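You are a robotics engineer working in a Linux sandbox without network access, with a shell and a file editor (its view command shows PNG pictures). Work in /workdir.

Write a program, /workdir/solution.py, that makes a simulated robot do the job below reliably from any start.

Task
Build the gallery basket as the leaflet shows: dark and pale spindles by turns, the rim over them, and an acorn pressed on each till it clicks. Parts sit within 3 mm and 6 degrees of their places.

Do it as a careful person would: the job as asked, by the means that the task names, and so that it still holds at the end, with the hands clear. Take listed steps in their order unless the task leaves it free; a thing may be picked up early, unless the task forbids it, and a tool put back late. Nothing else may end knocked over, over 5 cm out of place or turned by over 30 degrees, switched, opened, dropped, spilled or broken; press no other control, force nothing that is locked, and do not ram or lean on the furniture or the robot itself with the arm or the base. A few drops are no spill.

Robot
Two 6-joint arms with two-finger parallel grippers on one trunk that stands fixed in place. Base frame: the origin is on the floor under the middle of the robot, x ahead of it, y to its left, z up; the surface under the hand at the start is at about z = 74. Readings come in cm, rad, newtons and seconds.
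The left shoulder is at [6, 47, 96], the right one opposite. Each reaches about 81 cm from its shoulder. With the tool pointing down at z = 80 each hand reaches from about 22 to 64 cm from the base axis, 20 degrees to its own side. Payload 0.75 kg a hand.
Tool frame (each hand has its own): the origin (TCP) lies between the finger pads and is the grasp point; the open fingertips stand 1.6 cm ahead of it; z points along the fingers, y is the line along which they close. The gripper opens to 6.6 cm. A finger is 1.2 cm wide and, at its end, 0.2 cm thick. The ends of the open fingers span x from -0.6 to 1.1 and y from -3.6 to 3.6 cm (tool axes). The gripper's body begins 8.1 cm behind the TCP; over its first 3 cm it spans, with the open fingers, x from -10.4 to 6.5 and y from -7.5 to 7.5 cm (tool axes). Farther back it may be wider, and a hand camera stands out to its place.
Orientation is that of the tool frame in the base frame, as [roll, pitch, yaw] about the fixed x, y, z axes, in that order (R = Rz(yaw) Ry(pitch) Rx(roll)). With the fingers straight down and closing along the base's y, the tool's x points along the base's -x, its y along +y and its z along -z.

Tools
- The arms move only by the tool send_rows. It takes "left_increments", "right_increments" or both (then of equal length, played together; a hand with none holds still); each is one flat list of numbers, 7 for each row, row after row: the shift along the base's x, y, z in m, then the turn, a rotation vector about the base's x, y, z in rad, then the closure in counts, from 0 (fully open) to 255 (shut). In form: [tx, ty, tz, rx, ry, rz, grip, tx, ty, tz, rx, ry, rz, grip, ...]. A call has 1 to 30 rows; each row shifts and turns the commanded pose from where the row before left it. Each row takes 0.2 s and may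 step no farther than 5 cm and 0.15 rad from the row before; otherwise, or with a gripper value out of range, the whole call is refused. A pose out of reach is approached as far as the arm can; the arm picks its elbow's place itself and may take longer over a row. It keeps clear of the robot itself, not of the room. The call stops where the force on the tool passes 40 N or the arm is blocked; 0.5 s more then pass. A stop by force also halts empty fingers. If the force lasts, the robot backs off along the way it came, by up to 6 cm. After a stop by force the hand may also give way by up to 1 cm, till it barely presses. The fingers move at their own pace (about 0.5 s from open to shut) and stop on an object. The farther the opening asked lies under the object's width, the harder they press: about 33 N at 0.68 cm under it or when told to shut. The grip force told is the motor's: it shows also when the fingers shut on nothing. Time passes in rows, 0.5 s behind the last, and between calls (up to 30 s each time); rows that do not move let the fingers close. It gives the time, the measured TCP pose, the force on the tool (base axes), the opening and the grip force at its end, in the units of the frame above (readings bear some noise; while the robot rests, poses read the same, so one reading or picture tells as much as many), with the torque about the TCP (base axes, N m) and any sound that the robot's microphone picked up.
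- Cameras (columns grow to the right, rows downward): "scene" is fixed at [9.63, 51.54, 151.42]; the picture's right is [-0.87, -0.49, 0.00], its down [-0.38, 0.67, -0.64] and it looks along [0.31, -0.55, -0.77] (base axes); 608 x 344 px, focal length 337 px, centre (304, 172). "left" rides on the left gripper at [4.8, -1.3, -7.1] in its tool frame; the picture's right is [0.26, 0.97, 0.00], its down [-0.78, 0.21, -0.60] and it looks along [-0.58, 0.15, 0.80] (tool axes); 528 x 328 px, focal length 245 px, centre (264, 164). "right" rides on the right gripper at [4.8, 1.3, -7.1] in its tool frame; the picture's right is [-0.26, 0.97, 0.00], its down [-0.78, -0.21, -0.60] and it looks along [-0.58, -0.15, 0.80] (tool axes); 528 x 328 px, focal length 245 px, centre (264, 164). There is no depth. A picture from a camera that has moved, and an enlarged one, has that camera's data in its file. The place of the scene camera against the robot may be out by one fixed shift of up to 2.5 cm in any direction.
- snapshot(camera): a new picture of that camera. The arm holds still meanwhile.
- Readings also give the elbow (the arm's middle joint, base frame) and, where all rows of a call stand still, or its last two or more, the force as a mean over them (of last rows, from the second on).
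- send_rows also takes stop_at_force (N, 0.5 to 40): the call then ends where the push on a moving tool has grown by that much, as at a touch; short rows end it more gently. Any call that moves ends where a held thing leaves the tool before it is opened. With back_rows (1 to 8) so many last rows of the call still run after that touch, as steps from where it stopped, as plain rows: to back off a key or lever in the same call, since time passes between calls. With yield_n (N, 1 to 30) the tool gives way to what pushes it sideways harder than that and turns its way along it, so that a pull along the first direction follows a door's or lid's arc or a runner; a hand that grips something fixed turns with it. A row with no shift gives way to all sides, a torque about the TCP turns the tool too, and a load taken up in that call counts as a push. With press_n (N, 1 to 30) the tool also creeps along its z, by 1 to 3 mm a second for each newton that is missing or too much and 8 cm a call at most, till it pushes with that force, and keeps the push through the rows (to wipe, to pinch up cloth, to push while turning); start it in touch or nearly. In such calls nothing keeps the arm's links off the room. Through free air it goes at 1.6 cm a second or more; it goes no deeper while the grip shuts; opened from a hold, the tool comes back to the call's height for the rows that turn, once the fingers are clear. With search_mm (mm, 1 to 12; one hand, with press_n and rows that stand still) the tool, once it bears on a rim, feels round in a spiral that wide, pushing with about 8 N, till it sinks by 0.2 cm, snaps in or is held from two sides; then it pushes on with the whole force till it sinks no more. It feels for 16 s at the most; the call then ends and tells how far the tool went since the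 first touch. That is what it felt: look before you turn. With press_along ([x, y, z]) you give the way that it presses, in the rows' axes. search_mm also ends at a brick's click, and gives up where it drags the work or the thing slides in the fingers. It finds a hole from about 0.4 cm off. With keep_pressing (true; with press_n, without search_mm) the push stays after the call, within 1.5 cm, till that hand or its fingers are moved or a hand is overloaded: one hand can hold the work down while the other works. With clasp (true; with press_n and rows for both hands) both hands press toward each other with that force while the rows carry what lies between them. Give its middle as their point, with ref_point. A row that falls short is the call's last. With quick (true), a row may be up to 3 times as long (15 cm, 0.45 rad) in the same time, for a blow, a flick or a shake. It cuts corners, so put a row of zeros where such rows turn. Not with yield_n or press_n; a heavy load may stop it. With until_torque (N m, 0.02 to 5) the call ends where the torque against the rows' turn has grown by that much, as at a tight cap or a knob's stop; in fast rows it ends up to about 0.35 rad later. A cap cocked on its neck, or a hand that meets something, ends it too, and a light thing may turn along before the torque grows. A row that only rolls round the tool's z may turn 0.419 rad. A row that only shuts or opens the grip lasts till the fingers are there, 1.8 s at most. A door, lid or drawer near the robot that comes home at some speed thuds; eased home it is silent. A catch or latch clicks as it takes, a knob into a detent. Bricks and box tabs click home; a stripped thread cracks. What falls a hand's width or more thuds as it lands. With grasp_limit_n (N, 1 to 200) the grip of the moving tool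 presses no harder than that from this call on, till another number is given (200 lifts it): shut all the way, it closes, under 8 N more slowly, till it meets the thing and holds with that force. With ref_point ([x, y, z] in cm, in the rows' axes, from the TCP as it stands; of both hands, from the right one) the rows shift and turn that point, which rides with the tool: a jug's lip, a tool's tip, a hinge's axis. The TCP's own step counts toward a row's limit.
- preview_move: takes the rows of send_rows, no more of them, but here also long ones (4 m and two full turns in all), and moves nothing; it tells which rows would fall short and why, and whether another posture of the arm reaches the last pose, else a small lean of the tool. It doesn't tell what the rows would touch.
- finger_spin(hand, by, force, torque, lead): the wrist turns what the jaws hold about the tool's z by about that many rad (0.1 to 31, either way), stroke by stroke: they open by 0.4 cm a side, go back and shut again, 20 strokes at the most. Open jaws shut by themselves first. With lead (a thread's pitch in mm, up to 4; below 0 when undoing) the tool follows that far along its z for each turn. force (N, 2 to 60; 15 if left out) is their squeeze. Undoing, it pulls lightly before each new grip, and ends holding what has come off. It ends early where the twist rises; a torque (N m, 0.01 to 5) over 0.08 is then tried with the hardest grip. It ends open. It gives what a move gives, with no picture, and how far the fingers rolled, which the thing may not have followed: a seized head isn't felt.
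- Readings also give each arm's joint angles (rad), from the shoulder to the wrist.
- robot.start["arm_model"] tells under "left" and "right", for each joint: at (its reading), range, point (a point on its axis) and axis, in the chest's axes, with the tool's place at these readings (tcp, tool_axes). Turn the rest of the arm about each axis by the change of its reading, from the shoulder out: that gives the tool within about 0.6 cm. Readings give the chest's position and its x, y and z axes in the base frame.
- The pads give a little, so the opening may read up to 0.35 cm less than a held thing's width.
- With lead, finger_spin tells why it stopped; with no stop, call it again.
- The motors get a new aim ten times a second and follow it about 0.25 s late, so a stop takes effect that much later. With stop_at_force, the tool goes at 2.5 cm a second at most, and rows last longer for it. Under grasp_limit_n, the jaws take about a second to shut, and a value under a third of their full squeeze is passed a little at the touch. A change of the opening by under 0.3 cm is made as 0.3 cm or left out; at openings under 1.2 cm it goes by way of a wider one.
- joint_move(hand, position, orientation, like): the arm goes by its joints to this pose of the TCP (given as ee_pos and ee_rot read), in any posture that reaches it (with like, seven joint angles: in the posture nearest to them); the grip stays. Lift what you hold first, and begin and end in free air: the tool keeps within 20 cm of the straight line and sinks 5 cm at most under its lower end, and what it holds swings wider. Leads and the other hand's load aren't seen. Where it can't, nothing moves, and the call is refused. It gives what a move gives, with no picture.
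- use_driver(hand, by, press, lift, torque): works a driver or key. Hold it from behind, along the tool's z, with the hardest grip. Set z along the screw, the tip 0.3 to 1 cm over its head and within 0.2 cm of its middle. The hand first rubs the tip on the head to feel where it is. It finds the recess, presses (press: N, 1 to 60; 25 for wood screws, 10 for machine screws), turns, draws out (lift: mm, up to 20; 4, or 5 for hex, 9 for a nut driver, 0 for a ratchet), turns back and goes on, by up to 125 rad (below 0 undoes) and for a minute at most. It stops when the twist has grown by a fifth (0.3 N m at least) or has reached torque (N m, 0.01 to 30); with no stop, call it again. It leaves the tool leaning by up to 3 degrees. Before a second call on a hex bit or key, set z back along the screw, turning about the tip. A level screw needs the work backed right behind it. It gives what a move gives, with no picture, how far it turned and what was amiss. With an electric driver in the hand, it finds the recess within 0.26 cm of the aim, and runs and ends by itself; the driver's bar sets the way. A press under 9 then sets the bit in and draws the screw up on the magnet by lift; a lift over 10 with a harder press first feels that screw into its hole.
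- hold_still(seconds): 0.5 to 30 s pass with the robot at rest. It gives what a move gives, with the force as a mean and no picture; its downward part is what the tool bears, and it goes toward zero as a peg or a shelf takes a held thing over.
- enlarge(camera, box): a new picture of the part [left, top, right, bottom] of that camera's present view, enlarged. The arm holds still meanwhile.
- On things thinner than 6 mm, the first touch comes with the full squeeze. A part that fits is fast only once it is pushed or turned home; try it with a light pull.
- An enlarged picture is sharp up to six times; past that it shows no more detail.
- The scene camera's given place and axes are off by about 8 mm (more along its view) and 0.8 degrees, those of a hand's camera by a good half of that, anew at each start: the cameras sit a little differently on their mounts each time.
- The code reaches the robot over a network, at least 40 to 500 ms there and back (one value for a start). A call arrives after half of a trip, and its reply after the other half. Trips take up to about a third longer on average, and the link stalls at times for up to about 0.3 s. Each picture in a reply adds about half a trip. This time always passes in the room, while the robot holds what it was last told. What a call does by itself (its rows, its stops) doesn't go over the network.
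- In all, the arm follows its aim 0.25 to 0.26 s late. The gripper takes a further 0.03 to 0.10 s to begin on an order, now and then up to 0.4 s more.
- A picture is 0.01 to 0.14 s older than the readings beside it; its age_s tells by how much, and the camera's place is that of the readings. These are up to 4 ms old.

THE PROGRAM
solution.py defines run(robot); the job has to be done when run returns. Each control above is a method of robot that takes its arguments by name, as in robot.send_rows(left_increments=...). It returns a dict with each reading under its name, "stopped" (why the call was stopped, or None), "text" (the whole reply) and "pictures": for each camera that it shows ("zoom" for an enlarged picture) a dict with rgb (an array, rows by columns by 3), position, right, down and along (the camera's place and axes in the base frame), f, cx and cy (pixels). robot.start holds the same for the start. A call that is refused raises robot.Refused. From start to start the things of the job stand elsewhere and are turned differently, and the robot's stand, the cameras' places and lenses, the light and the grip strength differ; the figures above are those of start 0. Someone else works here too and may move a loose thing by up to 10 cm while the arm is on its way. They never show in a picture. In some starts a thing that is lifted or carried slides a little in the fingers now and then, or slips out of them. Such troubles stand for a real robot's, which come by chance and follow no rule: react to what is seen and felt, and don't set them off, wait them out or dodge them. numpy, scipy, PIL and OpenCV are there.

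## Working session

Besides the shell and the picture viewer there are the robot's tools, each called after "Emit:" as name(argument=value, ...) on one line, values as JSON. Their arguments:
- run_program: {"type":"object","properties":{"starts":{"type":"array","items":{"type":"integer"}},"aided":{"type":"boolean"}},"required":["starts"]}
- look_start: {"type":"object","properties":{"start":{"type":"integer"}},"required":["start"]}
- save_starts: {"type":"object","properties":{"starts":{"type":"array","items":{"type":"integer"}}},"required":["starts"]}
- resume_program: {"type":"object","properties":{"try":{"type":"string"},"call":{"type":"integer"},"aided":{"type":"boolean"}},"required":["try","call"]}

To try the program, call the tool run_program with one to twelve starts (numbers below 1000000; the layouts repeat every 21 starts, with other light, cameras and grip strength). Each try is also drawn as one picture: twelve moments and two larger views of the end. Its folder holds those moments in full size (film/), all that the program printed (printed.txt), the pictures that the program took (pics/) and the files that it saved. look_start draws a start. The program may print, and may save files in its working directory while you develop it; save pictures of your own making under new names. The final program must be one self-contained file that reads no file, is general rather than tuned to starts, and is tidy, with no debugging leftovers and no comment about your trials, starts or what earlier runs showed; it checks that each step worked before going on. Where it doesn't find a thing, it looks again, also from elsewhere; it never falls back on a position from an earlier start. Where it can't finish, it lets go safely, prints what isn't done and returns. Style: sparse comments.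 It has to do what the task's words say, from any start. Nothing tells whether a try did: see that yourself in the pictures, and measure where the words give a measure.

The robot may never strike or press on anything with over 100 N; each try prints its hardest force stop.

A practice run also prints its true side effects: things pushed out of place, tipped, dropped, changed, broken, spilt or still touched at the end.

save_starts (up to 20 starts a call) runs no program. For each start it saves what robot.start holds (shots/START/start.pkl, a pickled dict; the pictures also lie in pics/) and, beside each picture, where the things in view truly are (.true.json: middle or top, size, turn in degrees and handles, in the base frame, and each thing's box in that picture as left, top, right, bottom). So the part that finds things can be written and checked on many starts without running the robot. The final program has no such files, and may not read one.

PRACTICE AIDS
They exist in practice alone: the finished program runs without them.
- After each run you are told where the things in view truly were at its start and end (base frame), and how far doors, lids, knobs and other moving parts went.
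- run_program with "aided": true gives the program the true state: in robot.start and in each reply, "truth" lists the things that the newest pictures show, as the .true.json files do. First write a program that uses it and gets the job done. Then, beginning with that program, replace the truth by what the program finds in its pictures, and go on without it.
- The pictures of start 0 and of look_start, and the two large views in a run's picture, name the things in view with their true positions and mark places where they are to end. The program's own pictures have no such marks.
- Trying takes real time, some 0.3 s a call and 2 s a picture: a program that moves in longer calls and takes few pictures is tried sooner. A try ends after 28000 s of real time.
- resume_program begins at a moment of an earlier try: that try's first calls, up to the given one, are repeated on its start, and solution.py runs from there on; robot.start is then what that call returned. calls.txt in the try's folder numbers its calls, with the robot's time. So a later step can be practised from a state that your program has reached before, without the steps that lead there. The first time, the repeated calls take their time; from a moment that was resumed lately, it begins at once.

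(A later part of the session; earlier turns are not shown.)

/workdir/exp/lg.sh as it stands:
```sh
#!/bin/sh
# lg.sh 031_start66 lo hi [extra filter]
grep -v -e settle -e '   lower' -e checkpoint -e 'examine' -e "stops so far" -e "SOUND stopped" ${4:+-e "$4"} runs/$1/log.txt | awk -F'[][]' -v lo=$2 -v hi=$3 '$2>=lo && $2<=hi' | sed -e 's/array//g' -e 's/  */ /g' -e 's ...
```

Emit:
run_program(starts=[146,147,148,149,150,151,152,153,154,156,157,160])

```text
start 146: the program ran to its end; ended at 1485 s after 1056 calls; force stops 0; side effects: none; picture: runs/044_start146/film.png
truly, at the start (base frame, cm): basket dish middle [51.9, 5.9, 74.9], turned 165.0 degrees; walnut spindle middle [57.4, -10.1, 79.6], turned 103.0 degrees; maple spindle middle [57.5, 36.0, 79.6], turned 72.0 degrees; walnut spindle middle [58.5, -15.0, 79.6], turned 103.0 degrees; maple spindle middle [55.9, 31.2, 79.6], turned 72.0 degrees; walnut spindle middle [59.7, -19.9, 79.6], turned 103.0 degrees; maple spindle middle [54.4, 26.5, 79.6], turned 72.0 degrees; walnut spindle middle [60.8, -24.7, 79.6], turned 103.0 degrees; maple spindle middle [52.8, 21.7, 79.6], turned 72.0 degrees; basket rim middle [38.0, 36.1, 74.6], turned -171.0 degrees; acorn finial middle [31.4, 14.9, 74.9], turned 73.0 degrees; acorn finial middle [30.6, -15.4, 74.9], turned -66.0 degrees; acorn finial middle [44.5, -20.7, 74.9], turned -63.0 degrees; acorn finial middle [37.7, -27.9, 74.9], turned 175.0 degrees; acorn finial middle [32.6, 5.2, 74.9], turned 7.0 degrees; acorn finial middle [39.9, -19.3, 74.9], turned 105.0 degrees
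truly, at the end (base frame, cm): basket dish middle [36.6, -2.7, 74.9], turned 146.0 degrees; walnut spindle middle [41.0, 3.7, 79.5], turned 124.0 degrees; maple spindle middle [35.2, 4.9, 79.4], turned 25.0 degrees; walnut spindle middle [30.2, 1.6, 79.4], turned 144.0 degrees; maple spindle middle [29.0, -4.2, 79.4], turned 17.0 degrees; walnut spindle middle [43.1, -7.1, 79.4], turned 121.0 degrees; maple spindle middle [44.3, -1.2, 79.4], turned 39.0 degrees; walnut spindle middle [32.3, -9.2, 79.5], turned 135.0 degrees; maple spindle middle [38.1, -10.4, 79.4], turned 43.0 degrees; basket rim middle [36.6, -2.7, 82.6], turned -169.0 degrees; acorn finial middle [35.2, 4.9, 84.4], turned -41.0 degrees; acorn finial middle [43.1, -7.1, 84.4], turned 93.0 degrees; acorn finial middle [32.3, -9.1, 84.4], turned -30.0 degrees; acorn finial middle [38.1, -10.4, 84.4], turned 28.0 degrees; acorn finial middle [30.2, 1.6, 84.4], turned -137.0 degrees; acorn finial middle [44.3, -1.2, 84.4], turned 19.0 degrees
seated [4, 4, 1, 8] unclicked 0 setbacks 0

start 147: the program ran to its end; ended at 1820 s after 1125 calls; force stops 0; side effects: none; picture: runs/044_start147/film.png
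truly, at the start (base frame, cm): basket dish middle [45.2, -5.1, 74.9], turned -89.0 degrees; walnut spindle middle [59.2, -23.4, 79.6], turned 91.0 degrees; maple spindle middle [54.5, 33.0, 79.6], turned 85.0 degrees; walnut spindle middle [59.3, -28.4, 79.6], turned 91.0 degrees; maple spindle middle [54.1, 28.0, 79.6], turned 85.0 degrees; walnut spindle middle [59.4, -33.4, 79.6], turned 91.0 degrees; maple spindle middle [53.6, 23.0, 79.6], turned 85.0 degrees; walnut spindle middle [59.5, -38.4, 79.6], turned 91.0 degrees; maple spindle middle [53.2, 18.1, 79.6], turned 85.0 degrees; basket rim middle [37.6, 24.1, 74.6], turned 108.0 degrees; acorn finial middle [48.9, -34.6, 74.9], turned 158.0 degrees; acorn finial middle [41.2, -25.6, 74.9], turned -33.0 degrees; acorn finial middle [38.7, -33.4, 74.9], turned -76.0 degrees; acorn finial middle [41.9, -38.7, 74.9], turned -132.0 degrees; acorn finial middle [51.5, -29.6, 74.9], turned 178.0 degrees; acorn finial middle [40.4, -20.2, 74.9], turned 41.0 degrees
truly, at the end (base frame, cm): basket dish middle [36.5, -1.3, 74.9], turned -88.0 degrees; walnut spindle middle [41.8, 4.3, 79.4], turned 124.0 degrees; maple spindle middle [36.3, 6.4, 79.4], turned 45.0 degrees; walnut spindle middle [30.8, 4.0, 79.4], turned 136.0 degrees; maple spindle middle [28.7, -1.6, 79.4], turned 36.0 degrees; walnut spindle middle [42.2, -6.7, 79.4], turned 126.0 degrees; maple spindle middle [44.3, -1.1, 79.4], turned 53.0 degrees; walnut spindle middle [31.2, -7.1, 79.4], turned 140.0 degrees; maple spindle middle [36.8, -9.2, 79.4], turned 51.0 degrees; basket rim middle [36.5, -1.3, 82.6], turned 47.0 degrees; acorn finial middle [44.3, -1.1, 84.4], turned -35.0 degrees; acorn finial middle [31.2, -7.1, 84.4], turned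 -22.0 degrees; acorn finial middle [28.7, -1.6, 84.4], turned 117.0 degrees; acorn finial middle [30.8, 4.0, 84.4], turned -46.0 degrees; acorn finial middle [36.3, 6.4, 84.4], turned 143.0 degrees; acorn finial middle [42.2, -6.7, 84.4], turned 94.0 degrees
seated [4, 4, 1, 8] unclicked 0 setbacks 0

start 148: the program ran to its end; ended at 1639 s after 1116 calls; force stops 0; side effects: none; picture: runs/044_start148/film.png
truly, at the start (base frame, cm): basket dish middle [45.0, 18.4, 74.9], turned -179.0 degrees; walnut spindle middle [52.8, 1.1, 79.6], turned 98.0 degrees; maple spindle middle [61.3, 39.6, 79.6], turned 88.0 degrees; walnut spindle middle [53.5, -3.9, 79.6], turned 98.0 degrees; maple spindle middle [61.2, 34.6, 79.6], turned 88.0 degrees; walnut spindle middle [54.2, -8.8, 79.6], turned 98.0 degrees; maple spindle middle [61.1, 29.6, 79.6], turned 88.0 degrees; walnut spindle middle [55.0, -13.8, 79.6], turned 98.0 degrees; maple spindle middle [60.9, 24.6, 79.6], turned 88.0 degrees; basket rim middle [40.9, 45.0, 74.6], turned 179.0 degrees; acorn finial middle [61.3, -7.9, 74.9], turned 63.0 degrees; acorn finial middle [38.5, -10.7, 74.9], turned 124.0 degrees; acorn finial middle [67.2, -21.9, 74.9], turned 145.0 degrees; acorn finial middle [37.5, 4.9, 74.9], turned 61.0 degrees; acorn finial middle [31.4, -23.5, 74.9], turned 58.0 degrees; acorn finial middle [45.2, -12.7, 74.9], turned -127.0 degrees
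truly, at the end (base frame, cm): basket dish middle [36.7, -1.1, 74.9], turned 173.0 degrees; walnut spindle middle [42.8, 3.7, 79.4], turned 98.0 degrees; maple spindle middle [37.6, 6.6, 79.4], turned 44.0 degrees; walnut spindle middle [31.8, 5.0, 79.4], turned 118.0 degrees; maple spindle middle [28.9, -0.2, 79.4], turned 39.0 degrees; walnut spindle middle [41.5, -7.3, 79.4], turned 101.0 degrees; maple spindle middle [44.4, -2.1, 79.4], turned 49.0 degrees; walnut spindle middle [30.5, -5.9, 79.4], turned 125.0 degrees; maple spindle middle [35.7, -8.9, 79.4], turned 37.0 degrees; basket rim middle [36.6, -1.1, 82.6], turned 128.0 degrees; acorn finial middle [44.4, -2.1, 84.4], turned -2.0 degrees; acorn finial middle [35.7, -8.9, 84.4], turned 20.0 degrees; acorn finial middle [42.8, 3.7, 84.4], turned -172.0 degrees; acorn finial middle [37.6, 6.6, 84.4], turned -137.0 degrees; acorn finial middle [41.5, -7.3, 84.4], turned -2.0 degrees; acorn finial middle [28.9, -0.2, 84.4], turned -144.0 degrees
seated [4, 4, 1, 8] unclicked 0 setbacks 2

start 149: the program ran to its end; ended at 1549 s after 1186 calls; force stops 0; side effects: none; picture: runs/044_start149/film.png
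truly, at the start (base frame, cm): basket dish middle [49.6, -3.7, 74.9], turned -91.0 degrees; walnut spindle middle [56.1, -19.0, 79.6], turned 94.0 degrees; maple spindle middle [60.6, 29.7, 79.6], turned 71.0 degrees; walnut spindle middle [56.5, -24.0, 79.6], turned 94.0 degrees; maple spindle middle [59.0, 25.0, 79.6], turned 71.0 degrees; walnut spindle middle [56.9, -28.9, 79.6], turned 94.0 degrees; maple spindle middle [57.3, 20.3, 79.6], turned 71.0 degrees; walnut spindle middle [57.3, -33.9, 79.6], turned 94.0 degrees; maple spindle middle [55.7, 15.6, 79.6], turned 71.0 degrees; basket rim middle [36.8, 20.2, 74.6], turned -178.0 degrees; acorn finial middle [62.6, -3.3, 74.9], turned -76.0 degrees; acorn finial middle [29.6, -13.3, 74.9], turned 46.0 degrees; acorn finial middle [48.5, -29.8, 74.9], turned -84.0 degrees; acorn finial middle [31.4, -2.0, 74.9], turned -139.0 degrees; acorn finial middle [62.9, -8.2, 74.9], turned 124.0 degrees; acorn finial middle [42.4, -16.1, 74.9], turned 51.0 degrees
truly, at the end (base frame, cm): basket dish middle [36.5, -1.3, 74.9], turned -88.0 degrees; walnut spindle middle [41.9, 4.4, 79.4], turned 120.0 degrees; maple spindle middle [36.3, 6.5, 79.4], turned 28.0 degrees; walnut spindle middle [30.9, 4.1, 79.4], turned 133.0 degrees; maple spindle middle [28.7, -1.5, 79.4], turned 30.0 degrees; walnut spindle middle [42.2, -6.6, 79.5], turned 128.0 degrees; maple spindle middle [44.3, -1.0, 79.4], turned 51.0 degrees; walnut spindle middle [31.2, -6.9, 79.4], turned 141.0 degrees; maple spindle middle [36.8, -9.1, 79.4], turned 47.0 degrees; basket rim middle [36.5, -1.2, 82.6], turned -178.0 degrees; acorn finial middle [41.9, 4.4, 84.4], turned -137.0 degrees; acorn finial middle [31.2, -6.9, 84.4], turned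 100.0 degrees; acorn finial middle [36.8, -9.1, 84.4], turned 52.0 degrees; acorn finial middle [30.9, 4.1, 84.4], turned -21.0 degrees; acorn finial middle [44.3, -1.0, 84.4], turned 143.0 degrees; acorn finial middle [42.2, -6.6, 84.4], turned 7.0 degrees
seated [4, 4, 1, 8] unclicked 0 setbacks 0

start 150: the program ran to its end; ended at 1486 s after 1091 calls; force stops 1, the hardest at 49 N; side effects: none; picture: runs/044_start150/film.png
truly, at the start (base frame, cm): basket dish middle [42.8, 7.5, 74.9], turned -8.0 degrees; walnut spindle middle [53.8, -14.7, 79.6], turned 93.0 degrees; maple spindle middle [53.5, 38.2, 79.6], turned 118.0 degrees; walnut spindle middle [54.1, -19.6, 79.6], turned 93.0 degrees; maple spindle middle [55.9, 33.8, 79.6], turned 118.0 degrees; walnut spindle middle [54.3, -24.6, 79.6], turned 93.0 degrees; maple spindle middle [58.3, 29.4, 79.6], turned 118.0 degrees; walnut spindle middle [54.6, -29.6, 79.6], turned 93.0 degrees; maple spindle middle [60.7, 25.0, 79.6], turned 118.0 degrees; basket rim middle [36.5, 35.4, 74.6], turned -71.0 degrees; acorn finial middle [35.7, -10.3, 74.9], turned -147.0 degrees; acorn finial middle [59.5, 11.5, 74.9], turned 114.0 degrees; acorn finial middle [57.7, -1.4, 74.9], turned -146.0 degrees; acorn finial middle [44.1, -17.8, 74.9], turned 175.0 degrees; acorn finial middle [36.4, -19.7, 74.9], turned -175.0 degrees; acorn finial middle [37.5, -36.8, 74.9], turned -167.0 degrees
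truly, at the end (base frame, cm): basket dish middle [35.8, -1.0, 74.9], turned -17.0 degrees; walnut spindle middle [42.6, 2.7, 79.4], turned 102.0 degrees; maple spindle middle [28.3, 1.2, 79.4], turned 62.0 degrees; walnut spindle middle [32.1, 5.9, 79.4], turned 127.0 degrees; maple spindle middle [38.0, 6.5, 79.4], turned 82.0 degrees; walnut spindle middle [39.5, -7.9, 79.4], turned 120.0 degrees; maple spindle middle [33.6, -8.5, 79.4], turned 81.0 degrees; walnut spindle middle [28.9, -4.7, 79.4], turned 138.0 degrees; maple spindle middle [43.2, -3.2, 79.4], turned 91.0 degrees; basket rim middle [35.8, -1.0, 82.6], turned -107.0 degrees; acorn finial middle [38.0, 6.5, 84.4], turned 16.0 degrees; acorn finial middle [32.1, 5.9, 84.4], turned -100.0 degrees; acorn finial middle [33.6, -8.5, 84.4], turned -79.0 degrees; acorn finial middle [28.3, 1.2, 84.4], turned 41.0 degrees; acorn finial middle [28.9, -4.7, 84.4], turned 17.0 degrees; acorn finial middle [43.2, -3.2, 84.4], turned -84.0 degrees
seated [4, 4, 1, 8] unclicked 0 setbacks 1

start 151: the program ran to its end; ended at 1443 s after 1157 calls; force stops 0; side effects: none; picture: runs/044_start151/film.png
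truly, at the start (base frame, cm): basket dish middle [49.0, 6.5, 74.9], turned -90.0 degrees; walnut spindle middle [60.7, -7.1, 79.6], turned 87.0 degrees; maple spindle middle [57.1, 35.9, 79.6], turned 114.0 degrees; walnut spindle middle [60.4, -12.1, 79.6], turned 87.0 degrees; maple spindle middle [59.1, 31.3, 79.6], turned 114.0 degrees; walnut spindle middle [60.2, -17.1, 79.6], turned 87.0 degrees; maple spindle middle [61.1, 26.7, 79.6], turned 114.0 degrees; walnut spindle middle [59.9, -22.1, 79.6], turned 87.0 degrees; maple spindle middle [63.1, 22.1, 79.6], turned 114.0 degrees; basket rim middle [41.3, 33.4, 74.6], turned 106.0 degrees; acorn finial middle [73.0, -24.0, 74.9], turned -78.0 degrees; acorn finial middle [64.2, 8.9, 74.9], turned 175.0 degrees; acorn finial middle [32.1, 14.6, 74.9], turned -136.0 degrees; acorn finial middle [45.2, 18.8, 74.9], turned 145.0 degrees; acorn finial middle [27.2, 14.5, 74.9], turned -171.0 degrees; acorn finial middle [35.5, -1.7, 74.9], turned -21.0 degrees
truly, at the end (base frame, cm): basket dish middle [37.7, -0.6, 74.9], turned -91.0 degrees; walnut spindle middle [43.3, 4.8, 79.4], turned 95.0 degrees; maple spindle middle [37.8, 7.2, 79.4], turned 74.0 degrees; walnut spindle middle [32.3, 5.0, 79.4], turned 116.0 degrees; maple spindle middle [29.8, -0.4, 79.4], turned 60.0 degrees; walnut spindle middle [43.1, -6.2, 79.4], turned 107.0 degrees; maple spindle middle [45.4, -0.7, 79.4], turned 83.0 degrees; walnut spindle middle [32.0, -6.0, 79.4], turned 132.0 degrees; maple spindle middle [37.5, -8.4, 79.4], turned 74.0 degrees; basket rim middle [37.6, -0.6, 82.6], turned 89.0 degrees; acorn finial middle [43.1, -6.2, 84.4], turned 47.0 degrees; acorn finial middle [32.3, 5.0, 84.4], turned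 -77.0 degrees; acorn finial middle [43.3, 4.8, 84.4], turned -41.0 degrees; acorn finial middle [37.8, 7.2, 84.4], turned 97.0 degrees; acorn finial middle [45.4, -0.7, 84.4], turned -141.0 degrees; acorn finial middle [32.0, -6.0, 84.4], turned 97.0 degrees
seated [4, 4, 1, 8] unclicked 0 setbacks 1

start 152: the program ran to its end; ended at 1712 s after 1204 calls; force stops 0; side effects: none; picture: runs/044_start152/film.png
truly, at the start (base frame, cm): basket dish middle [43.1, 17.3, 74.9], turned -89.0 degrees; walnut spindle middle [48.9, -4.8, 79.6], turned 88.0 degrees; maple spindle middle [49.8, 47.4, 79.6], turned 78.0 degrees; walnut spindle middle [48.8, -9.8, 79.6], turned 88.0 degrees; maple spindle middle [48.8, 42.5, 79.6], turned 78.0 degrees; walnut spindle middle [48.6, -14.8, 79.6], turned 88.0 degrees; maple spindle middle [47.7, 37.6, 79.6], turned 78.0 degrees; walnut spindle middle [48.4, -19.8, 79.6], turned 88.0 degrees; maple spindle middle [46.7, 32.7, 79.6], turned 78.0 degrees; basket rim middle [28.8, 38.9, 74.6], turned 170.0 degrees; acorn finial middle [54.5, 0.6, 74.9], turned 37.0 degrees; acorn finial middle [59.1, -5.7, 74.9], turned -33.0 degrees; acorn finial middle [37.8, -9.0, 74.9], turned -7.0 degrees; acorn finial middle [65.6, -18.0, 74.9], turned -59.0 degrees; acorn finial middle [49.8, 1.7, 74.9], turned 100.0 degrees; acorn finial middle [28.3, -1.0, 74.9], turned 16.0 degrees
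truly, at the end (base frame, cm): basket dish middle [34.1, -2.2, 74.9], turned -113.0 degrees; walnut spindle middle [41.4, 0.7, 79.4], turned 96.0 degrees; maple spindle middle [27.0, 0.9, 79.4], turned 11.0 degrees; walnut spindle middle [31.2, 5.0, 79.4], turned 109.0 degrees; maple spindle middle [37.2, 5.0, 79.5], turned 32.0 degrees; walnut spindle middle [37.0, -9.4, 79.4], turned 97.0 degrees; maple spindle middle [31.1, -9.4, 79.4], turned 15.0 degrees; walnut spindle middle [26.9, -5.1, 79.5], turned 118.0 degrees; maple spindle middle [41.3, -5.3, 79.4], turned 45.0 degrees; basket rim middle [34.1, -2.2, 82.6], turned 67.0 degrees; acorn finial middle [37.2, 5.0, 84.4], turned 40.0 degrees; acorn finial middle [26.9, -5.1, 84.4], turned -74.0 degrees; acorn finial middle [37.0, -9.4, 84.4], turned 125.0 degrees; acorn finial middle [41.4, 0.7, 84.4], turned 97.0 degrees; acorn finial middle [27.0, 0.9, 84.4], turned 43.0 degrees; acorn finial middle [31.2, 5.0, 84.4], turned 167.0 degrees
seated [4, 4, 1, 8] unclicked 0 setbacks 2

start 153: the program ran to its end; ended at 1533 s after 1165 calls; force stops 0; side effects: none; picture: runs/044_start153/film.png
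truly, at the start (base frame, cm): basket dish middle [37.7, 12.3, 74.9], turned 177.0 degrees; walnut spindle middle [51.8, -5.7, 79.6], turned 90.0 degrees; maple spindle middle [54.0, 37.5, 79.6], turned 93.0 degrees; walnut spindle middle [51.8, -10.7, 79.6], turned 90.0 degrees; maple spindle middle [54.3, 32.5, 79.6], turned 93.0 degrees; walnut spindle middle [51.9, -15.7, 79.6], turned 90.0 degrees; maple spindle middle [54.5, 27.5, 79.6], turned 93.0 degrees; walnut spindle middle [51.9, -20.7, 79.6], turned 90.0 degrees; maple spindle middle [54.8, 22.5, 79.6], turned 93.0 degrees; basket rim middle [36.9, 35.0, 74.6], turned 75.0 degrees; acorn finial middle [56.5, 9.3, 74.9], turned -81.0 degrees; acorn finial middle [59.0, 0.2, 74.9], turned 10.0 degrees; acorn finial middle [35.6, -8.9, 74.9], turned 162.0 degrees; acorn finial middle [31.0, -19.9, 74.9], turned -75.0 degrees; acorn finial middle [27.8, -33.9, 74.9], turned 139.0 degrees; acorn finial middle [42.9, -8.5, 74.9], turned 52.0 degrees
truly, at the end (base frame, cm): basket dish middle [34.1, -1.0, 74.9], turned 170.0 degrees; walnut spindle middle [40.5, 3.5, 79.4], turned 109.0 degrees; maple spindle middle [35.5, 6.7, 79.4], turned 51.0 degrees; walnut spindle middle [29.6, 5.4, 79.4], turned 118.0 degrees; maple spindle middle [26.4, 0.4, 79.4], turned 40.0 degrees; walnut spindle middle [38.5, -7.4, 79.4], turned 100.0 degrees; maple spindle middle [41.8, -2.4, 79.4], turned 54.0 degrees; walnut spindle middle [27.7, -5.5, 79.4], turned 120.0 degrees; maple spindle middle [32.7, -8.7, 79.4], turned 64.0 degrees; basket rim middle [34.1, -1.0, 82.6], turned 35.0 degrees; acorn finial middle [35.5, 6.7, 84.4], turned -38.0 degrees; acorn finial middle [40.5, 3.5, 84.4], turned 14.0 degrees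; acorn finial middle [29.6, 5.4, 84.4], turned 30.0 degrees; acorn finial middle [27.7, -5.5, 84.4], turned -51.0 degrees; acorn finial middle [26.4, 0.4, 84.4], turned 124.0 degrees; acorn finial middle [41.8, -2.4, 84.4], turned 1.0 degrees
seated [4, 4, 1, 8] unclicked 0 setbacks 1

start 154: the program ran to its end; ended at 1511 s after 1000 calls; force stops 0; side effects: none; picture: runs/044_start154/film.png
truly, at the start (base frame, cm): basket dish middle [41.8, 7.4, 74.9], turned -96.0 degrees; walnut spindle middle [56.8, -1.1, 79.6], turned 90.0 degrees; maple spindle middle [55.0, 37.7, 79.6], turned 87.0 degrees; walnut spindle middle [56.7, -6.1, 79.6], turned 90.0 degrees; maple spindle middle [54.8, 32.7, 79.6], turned 87.0 degrees; walnut spindle middle [56.7, -11.1, 79.6], turned 90.0 degrees; maple spindle middle [54.5, 27.7, 79.6], turned 87.0 degrees; walnut spindle middle [56.6, -16.1, 79.6], turned 90.0 degrees; maple spindle middle [54.2, 22.7, 79.6], turned 87.0 degrees; basket rim middle [30.0, 34.8, 74.6], turned 58.0 degrees; acorn finial middle [41.4, -29.2, 74.9], turned -58.0 degrees; acorn finial middle [46.9, -13.6, 74.9], turned -163.0 degrees; acorn finial middle [49.9, -23.0, 74.9], turned 37.0 degrees; acorn finial middle [34.6, -7.2, 74.9], turned 82.0 degrees; acorn finial middle [26.9, -12.8, 74.9], turned -172.0 degrees; acorn finial middle [29.1, -5.9, 74.9], turned 37.0 degrees
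truly, at the end (base frame, cm): basket dish middle [35.5, -1.4, 74.9], turned -108.0 degrees; walnut spindle middle [42.4, 2.1, 79.4], turned 144.0 degrees; walnut spindle middle [31.9, 5.5, 79.4], turned 110.0 degrees; maple spindle middle [37.9, 6.0, 79.4], turned 51.0 degrees; walnut spindle middle [39.0, -8.4, 79.4], turned 101.0 degrees; maple spindle middle [33.1, -8.8, 79.4], turned 38.0 degrees; walnut spindle middle [28.5, -5.0, 79.4], turned 151.0 degrees; maple spindle middle [42.9, -3.8, 79.4], turned 59.0 degrees; basket rim middle [35.5, -1.4, 82.6], turned -18.0 degrees; acorn finial middle [33.1, -8.8, 84.4], turned 106.0 degrees; acorn finial middle [42.4, 2.1, 84.4], turned 7.0 degrees; acorn finial middle [42.9, -3.8, 84.4], turned 5.0 degrees; acorn finial middle [31.9, 5.5, 84.4], turned -129.0 degrees; acorn finial middle [39.0, -8.4, 84.4], turned 7.0 degrees; acorn finial middle [28.5, -5.0, 84.4], turned 35.0 degrees; acorn finial middle [37.9, 6.0, 84.4], turned -167.0 degrees
seated [4, 4, 1, 8] unclicked 0 setbacks 0

start 156: the program ran to its end; ended at 1911 s after 1193 calls; force stops 0; side effects: none; picture: runs/044_start156/film.png
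truly, at the start (base frame, cm): basket dish middle [45.7, 13.8, 74.9], turned -172.0 degrees; walnut spindle middle [56.7, -5.1, 79.6], turned 83.0 degrees; walnut spindle middle [56.2, -10.0, 79.6], turned 83.0 degrees; maple spindle middle [57.8, 39.2, 79.6], turned 95.0 degrees; walnut spindle middle [55.6, -15.0, 79.6], turned 83.0 degrees; maple spindle middle [58.3, 34.2, 79.6], turned 95.0 degrees; walnut spindle middle [55.0, -19.9, 79.6], turned 83.0 degrees; maple spindle middle [58.8, 29.3, 79.6], turned 95.0 degrees; basket rim middle [43.4, 38.9, 74.6], turned -96.0 degrees; acorn finial middle [63.3, -3.4, 74.9], turned -57.0 degrees; acorn finial middle [44.1, -17.9, 74.9], turned -89.0 degrees; acorn finial middle [68.8, -30.9, 74.9], turned 51.0 degrees; acorn finial middle [52.5, -28.7, 74.9], turned -94.0 degrees; acorn finial middle [37.7, -13.5, 74.9], turned 58.0 degrees; acorn finial middle [34.7, -32.9, 74.9], turned -109.0 degrees; acorn finial middle [59.7, -25.4, 74.9], turned 83.0 degrees
truly, at the end (base frame, cm): basket dish middle [41.7, -1.2, 74.9], turned 177.0 degrees; walnut spindle middle [47.5, 3.9, 79.4], turned 90.0 degrees; maple spindle middle [49.5, -1.7, 79.4], turned 45.0 degrees; walnut spindle middle [36.5, 4.6, 79.4], turned 101.0 degrees; maple spindle middle [42.1, 6.5, 79.4], turned 51.0 degrees; walnut spindle middle [46.9, -7.1, 79.4], turned 99.0 degrees; maple spindle middle [33.9, -0.8, 79.4], turned 44.0 degrees; walnut spindle middle [35.9, -6.5, 79.4], turned 98.0 degrees; maple spindle middle [41.3, -9.0, 79.4], turned 44.0 degrees; basket rim middle [41.7, -1.3, 82.6], turned 177.0 degrees; acorn finial middle [47.5, 3.9, 84.4], turned -44.0 degrees; acorn finial middle [35.9, -6.5, 84.4], turned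 -39.0 degrees; acorn finial middle [42.1, 6.5, 84.4], turned -104.0 degrees; acorn finial middle [46.9, -7.1, 84.4], turned 124.0 degrees; acorn finial middle [49.5, -1.7, 84.4], turned 2.0 degrees; acorn finial middle [41.3, -9.0, 84.4], turned 50.0 degrees
seated [4, 4, 1, 8] unclicked 0 setbacks 1

start 157: the program ran to its end; ended at 1565 s after 1105 calls; force stops 0; side effects: none; picture: runs/044_start157/film.png
truly, at the start (base frame, cm): basket dish middle [53.6, 5.9, 74.9], turned -90.0 degrees; walnut spindle middle [50.8, -9.5, 79.6], turned 99.0 degrees; maple spindle middle [62.6, 39.2, 79.6], turned 85.0 degrees; walnut spindle middle [51.6, -14.5, 79.6], turned 99.0 degrees; maple spindle middle [62.2, 34.2, 79.6], turned 85.0 degrees; walnut spindle middle [52.4, -19.4, 79.6], turned 99.0 degrees; maple spindle middle [61.8, 29.2, 79.6], turned 85.0 degrees; walnut spindle middle [53.2, -24.3, 79.6], turned 99.0 degrees; maple spindle middle [61.4, 24.3, 79.6], turned 85.0 degrees; basket rim middle [44.0, 36.3, 74.6], turned 168.0 degrees; acorn finial middle [66.6, 12.4, 74.9], turned 158.0 degrees; acorn finial middle [47.6, -32.9, 74.9], turned -33.0 degrees; acorn finial middle [67.0, -32.7, 74.9], turned 32.0 degrees; acorn finial middle [38.5, 10.4, 74.9], turned 156.0 degrees; acorn finial middle [40.6, -11.6, 74.9], turned 145.0 degrees; acorn finial middle [44.5, -18.8, 74.9], turned 133.0 degrees
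truly, at the end (base frame, cm): basket dish middle [41.6, 1.0, 74.9], turned -95.0 degrees; walnut spindle middle [47.6, 6.0, 79.5], turned 113.0 degrees; maple spindle middle [42.4, 8.8, 79.4], turned 47.0 degrees; walnut spindle middle [36.7, 7.0, 79.4], turned 122.0 degrees; maple spindle middle [33.8, 1.8, 79.4], turned 38.0 degrees; walnut spindle middle [46.6, -5.0, 79.4], turned 115.0 degrees; maple spindle middle [49.4, 0.3, 79.4], turned 58.0 degrees; walnut spindle middle [35.6, -4.0, 79.5], turned 127.0 degrees; maple spindle middle [40.9, -6.8, 79.4], turned 58.0 degrees; basket rim middle [41.6, 1.0, 82.6], turned 85.0 degrees; acorn finial middle [42.4, 8.8, 84.4], turned -90.0 degrees; acorn finial middle [40.9, -6.8, 84.4], turned -15.0 degrees; acorn finial middle [46.6, -5.0, 84.4], turned -44.0 degrees; acorn finial middle [36.7, 7.0, 84.4], turned -135.0 degrees; acorn finial middle [35.6, -3.9, 84.4], turned 164.0 degrees; acorn finial middle [33.8, 1.8, 84.4], turned 174.0 degrees
seated [4, 4, 1, 8] unclicked 0 setbacks 0

start 160: the program ran to its end; ended at 1656 s after 1282 calls; force stops 0; side effects: none; picture: runs/044_start160/film.png
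truly, at the start (base frame, cm): basket dish middle [43.1, 9.4, 74.9], turned -90.0 degrees; walnut spindle middle [41.0, -10.2, 79.6], turned 100.0 degrees; maple spindle middle [53.7, 41.0, 79.6], turned 75.0 degrees; walnut spindle middle [41.9, -15.2, 79.6], turned 100.0 degrees; maple spindle middle [52.4, 36.2, 79.6], turned 75.0 degrees; walnut spindle middle [42.8, -20.1, 79.6], turned 100.0 degrees; maple spindle middle [51.1, 31.3, 79.6], turned 75.0 degrees; walnut spindle middle [43.7, -25.0, 79.6], turned 100.0 degrees; maple spindle middle [49.8, 26.5, 79.6], turned 75.0 degrees; basket rim middle [34.7, 36.1, 74.6], turned -9.0 degrees; acorn finial middle [27.2, -6.0, 74.9], turned -169.0 degrees; acorn finial middle [51.4, -18.6, 74.9], turned -89.0 degrees; acorn finial middle [52.3, -10.5, 74.9], turned 79.0 degrees; acorn finial middle [29.5, 9.8, 74.9], turned 115.0 degrees; acorn finial middle [25.8, -26.7, 74.9], turned -142.0 degrees; acorn finial middle [34.4, -30.3, 74.9], turned -176.0 degrees
truly, at the end (base frame, cm): basket dish middle [32.3, -0.1, 74.9], turned -102.0 degrees; walnut spindle middle [38.9, 4.1, 79.4], turned 108.0 degrees; maple spindle middle [34.0, 7.5, 79.5], turned 32.0 degrees; walnut spindle middle [28.1, 6.4, 79.4], turned 134.0 degrees; walnut spindle middle [36.5, -6.7, 79.4], turned 120.0 degrees; maple spindle middle [40.0, -1.8, 79.4], turned 28.0 degrees; walnut spindle middle [25.8, -4.3, 79.4], turned 141.0 degrees; maple spindle middle [30.7, -7.8, 79.5], turned 37.0 degrees; basket rim middle [32.3, -0.1, 82.6], turned -57.0 degrees; acorn finial middle [34.0, 7.5, 84.4], turned -22.0 degrees; acorn finial middle [30.7, -7.8, 84.4], turned -40.0 degrees; acorn finial middle [25.8, -4.3, 84.4],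 turned -39.0 degrees; acorn finial middle [28.1, 6.4, 84.4], turned -64.0 degrees; acorn finial middle [24.7, 1.5, 84.4], turned -23.0 degrees; acorn finial middle [36.5, -6.7, 84.4], turned -50.0 degrees; acorn finial middle [40.0, -1.8, 84.4], turned 30.0 degrees
seated [4, 4, 1, 8] unclicked 0 setbacks 1
```

```bash
cd /workdir && grep -n "STOP\|SETBACK" runs/044_start*/log.txt | cut -c1-220 | head -80; wc -l src/*.py; cat final.sh
```

```text
runs/044_start148/log.txt:63:[132] STOP stopped in row 23 (right hand): the held thing left the tool; the commanded pose is now the measured one
runs/044_start148/log.txt:64:[132] SETBACK the right arm did not get through: stopped in row 23 (right hand): the held thing left the tool; the commanded pose is now the measured one
runs/044_start148/log.txt:66:[133] SETBACK the acorn part slipped out of the fingers
runs/044_start150/log.txt:668:[896] STOP stopped in row 4 (right hand): the force on the tool passed its limit at 49 N (the readings are from after the stop); the commanded pose is now the measured one
runs/044_start150/log.txt:670:[896] SETBACK the right arm did not get through: stopped in row 4 (right hand): the force on the tool passed its limit at 49 N (the readings are from after the stop); the commanded pose is n
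runs/044_start151/log.txt:393:[558] SETBACK the acorn part is not where it was
runs/044_start152/log.txt:2:[3] SETBACK the right arm did not get through: out of reach
runs/044_start152/log.txt:56:[122] SETBACK the acorn part is not where it was
runs/044_start153/log.txt:75:[154] SETBACK the dish part is not where it was
runs/044_start156/log.txt:50:[112] SETBACK the acorn part cannot be taken where it lies
runs/044_start160/log.txt:71:[139] SETBACK the dish part is not where it was
  168 src/10_geometry.py
  371 src/20_vision.py
  316 src/30_arm.py
  140 src/35_room.py
  351 src/40_hands.py
  555 src/50_job.py
 1901 total
#!/bin/sh
cd /workdir
cat src/*.py | grep -v '^ *log(' | grep -v '#dev' | sed 's/ *#final$//' > "${1:-solution.py}"
python3 -c "import ast,sys;ast.parse(open('${1:-solution.py}').read())"
```

```bash
cd /workdir && exp/lg.sh 044_start150 860 930 | cut -c1-260 | head -90
```

```text
[862] refit acorn [ 0.06 -0.02 -0.01 0.01 -0.01 0. ] share 0.94 n 123 droop 0.00
[865] at grip [-0.09 0.02 0.05 -0. -0. -0. ]
[866] gripped 1.77
[871] basket [-0.02 -0.01 -0.08 -0. 0. -0. ] share 0.71 n 84 doubt 0.051
[872] in hand [ 0.01 -0.05 0.03 -0.02 0.06 0. ] shares [0.72 0.72 0.7 0.77] 71
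[875] hover [-0.09 -0.05 0.5 ]
[879] entered 0
[880] push 8 [-0.35 -0.16 -0.06] [ 4.31 9.26 12.34] 1.77
[881] SOUND heard snap
[881] push 12 [-0.35 -0.18 -0.13] [ 2.34 4.66 10.99] 1.77
[890] refit acorn [ 0. 0. -0.01 0. 0. 0. ] share 0.99 n 120 droop 0.00
[890] plan acorn [ 42.32 -28.95 75.06] [-0.11 0.99 0. ] cost 0.90 ('right', ([ 0.07, -0.64, -0.76]), ([ 40., -26., 74.]))
[895] refit acorn [ 0.01 0.02 -0.02 -0. -0. -0. ] share 0.99 n 136 droop -0.02
[896] STOP stopped in row 4 (right hand): the force on the tool passed its limit at 49 N (the readings are from after the stop)
[896] SOUND heard pop
[896] SETBACK the right arm did not get through: stopped in row 4 (right hand): the force on the tool passed its limit at 49 N (the readings are from after the stop)
[897] SOUND heard snap
[900] refit acorn [ 0. -0. -0.02 0. 0. 0. ] share 0.92 n 123 droop -0.01
[900] plan acorn [ 35.16 -35.01 75.06] [ 0.66 -0.75 0. ] cost 1.35 ('right', ([-0.38, 0.62, -0.69]), ([ 36., -22., 74.]))
[903] refit acorn [ 0.13 0.04 0.01 -0. -0. -0.01] share 0.98 n 130 droop 0.01
[906] refit acorn [-0.03 -0.04 -0.01 -0. 0. 0.01] share 0.94 n 125 droop 0.00
[910] at grip [ 0.04 -0.01 0.13 0. -0. -0. ]
[911] gripped 1.66
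[926] refit acorn [-0. -0. 0.01 -0. -0. 0. ] share 0.94 n 123 droop 0.00
[926] plan acorn [ 35.97 -21.87 74.12] [-0. 0. 1.] cost 0.26 ('right', ([ 0.13, 0.15, -0.98]), ([43.73, -3.37, 83.21]))
[929] refit acorn [ 0.01 -0.07 0. 0.01 -0. 0. ] share 0.96 n 129 droop 0.00
```

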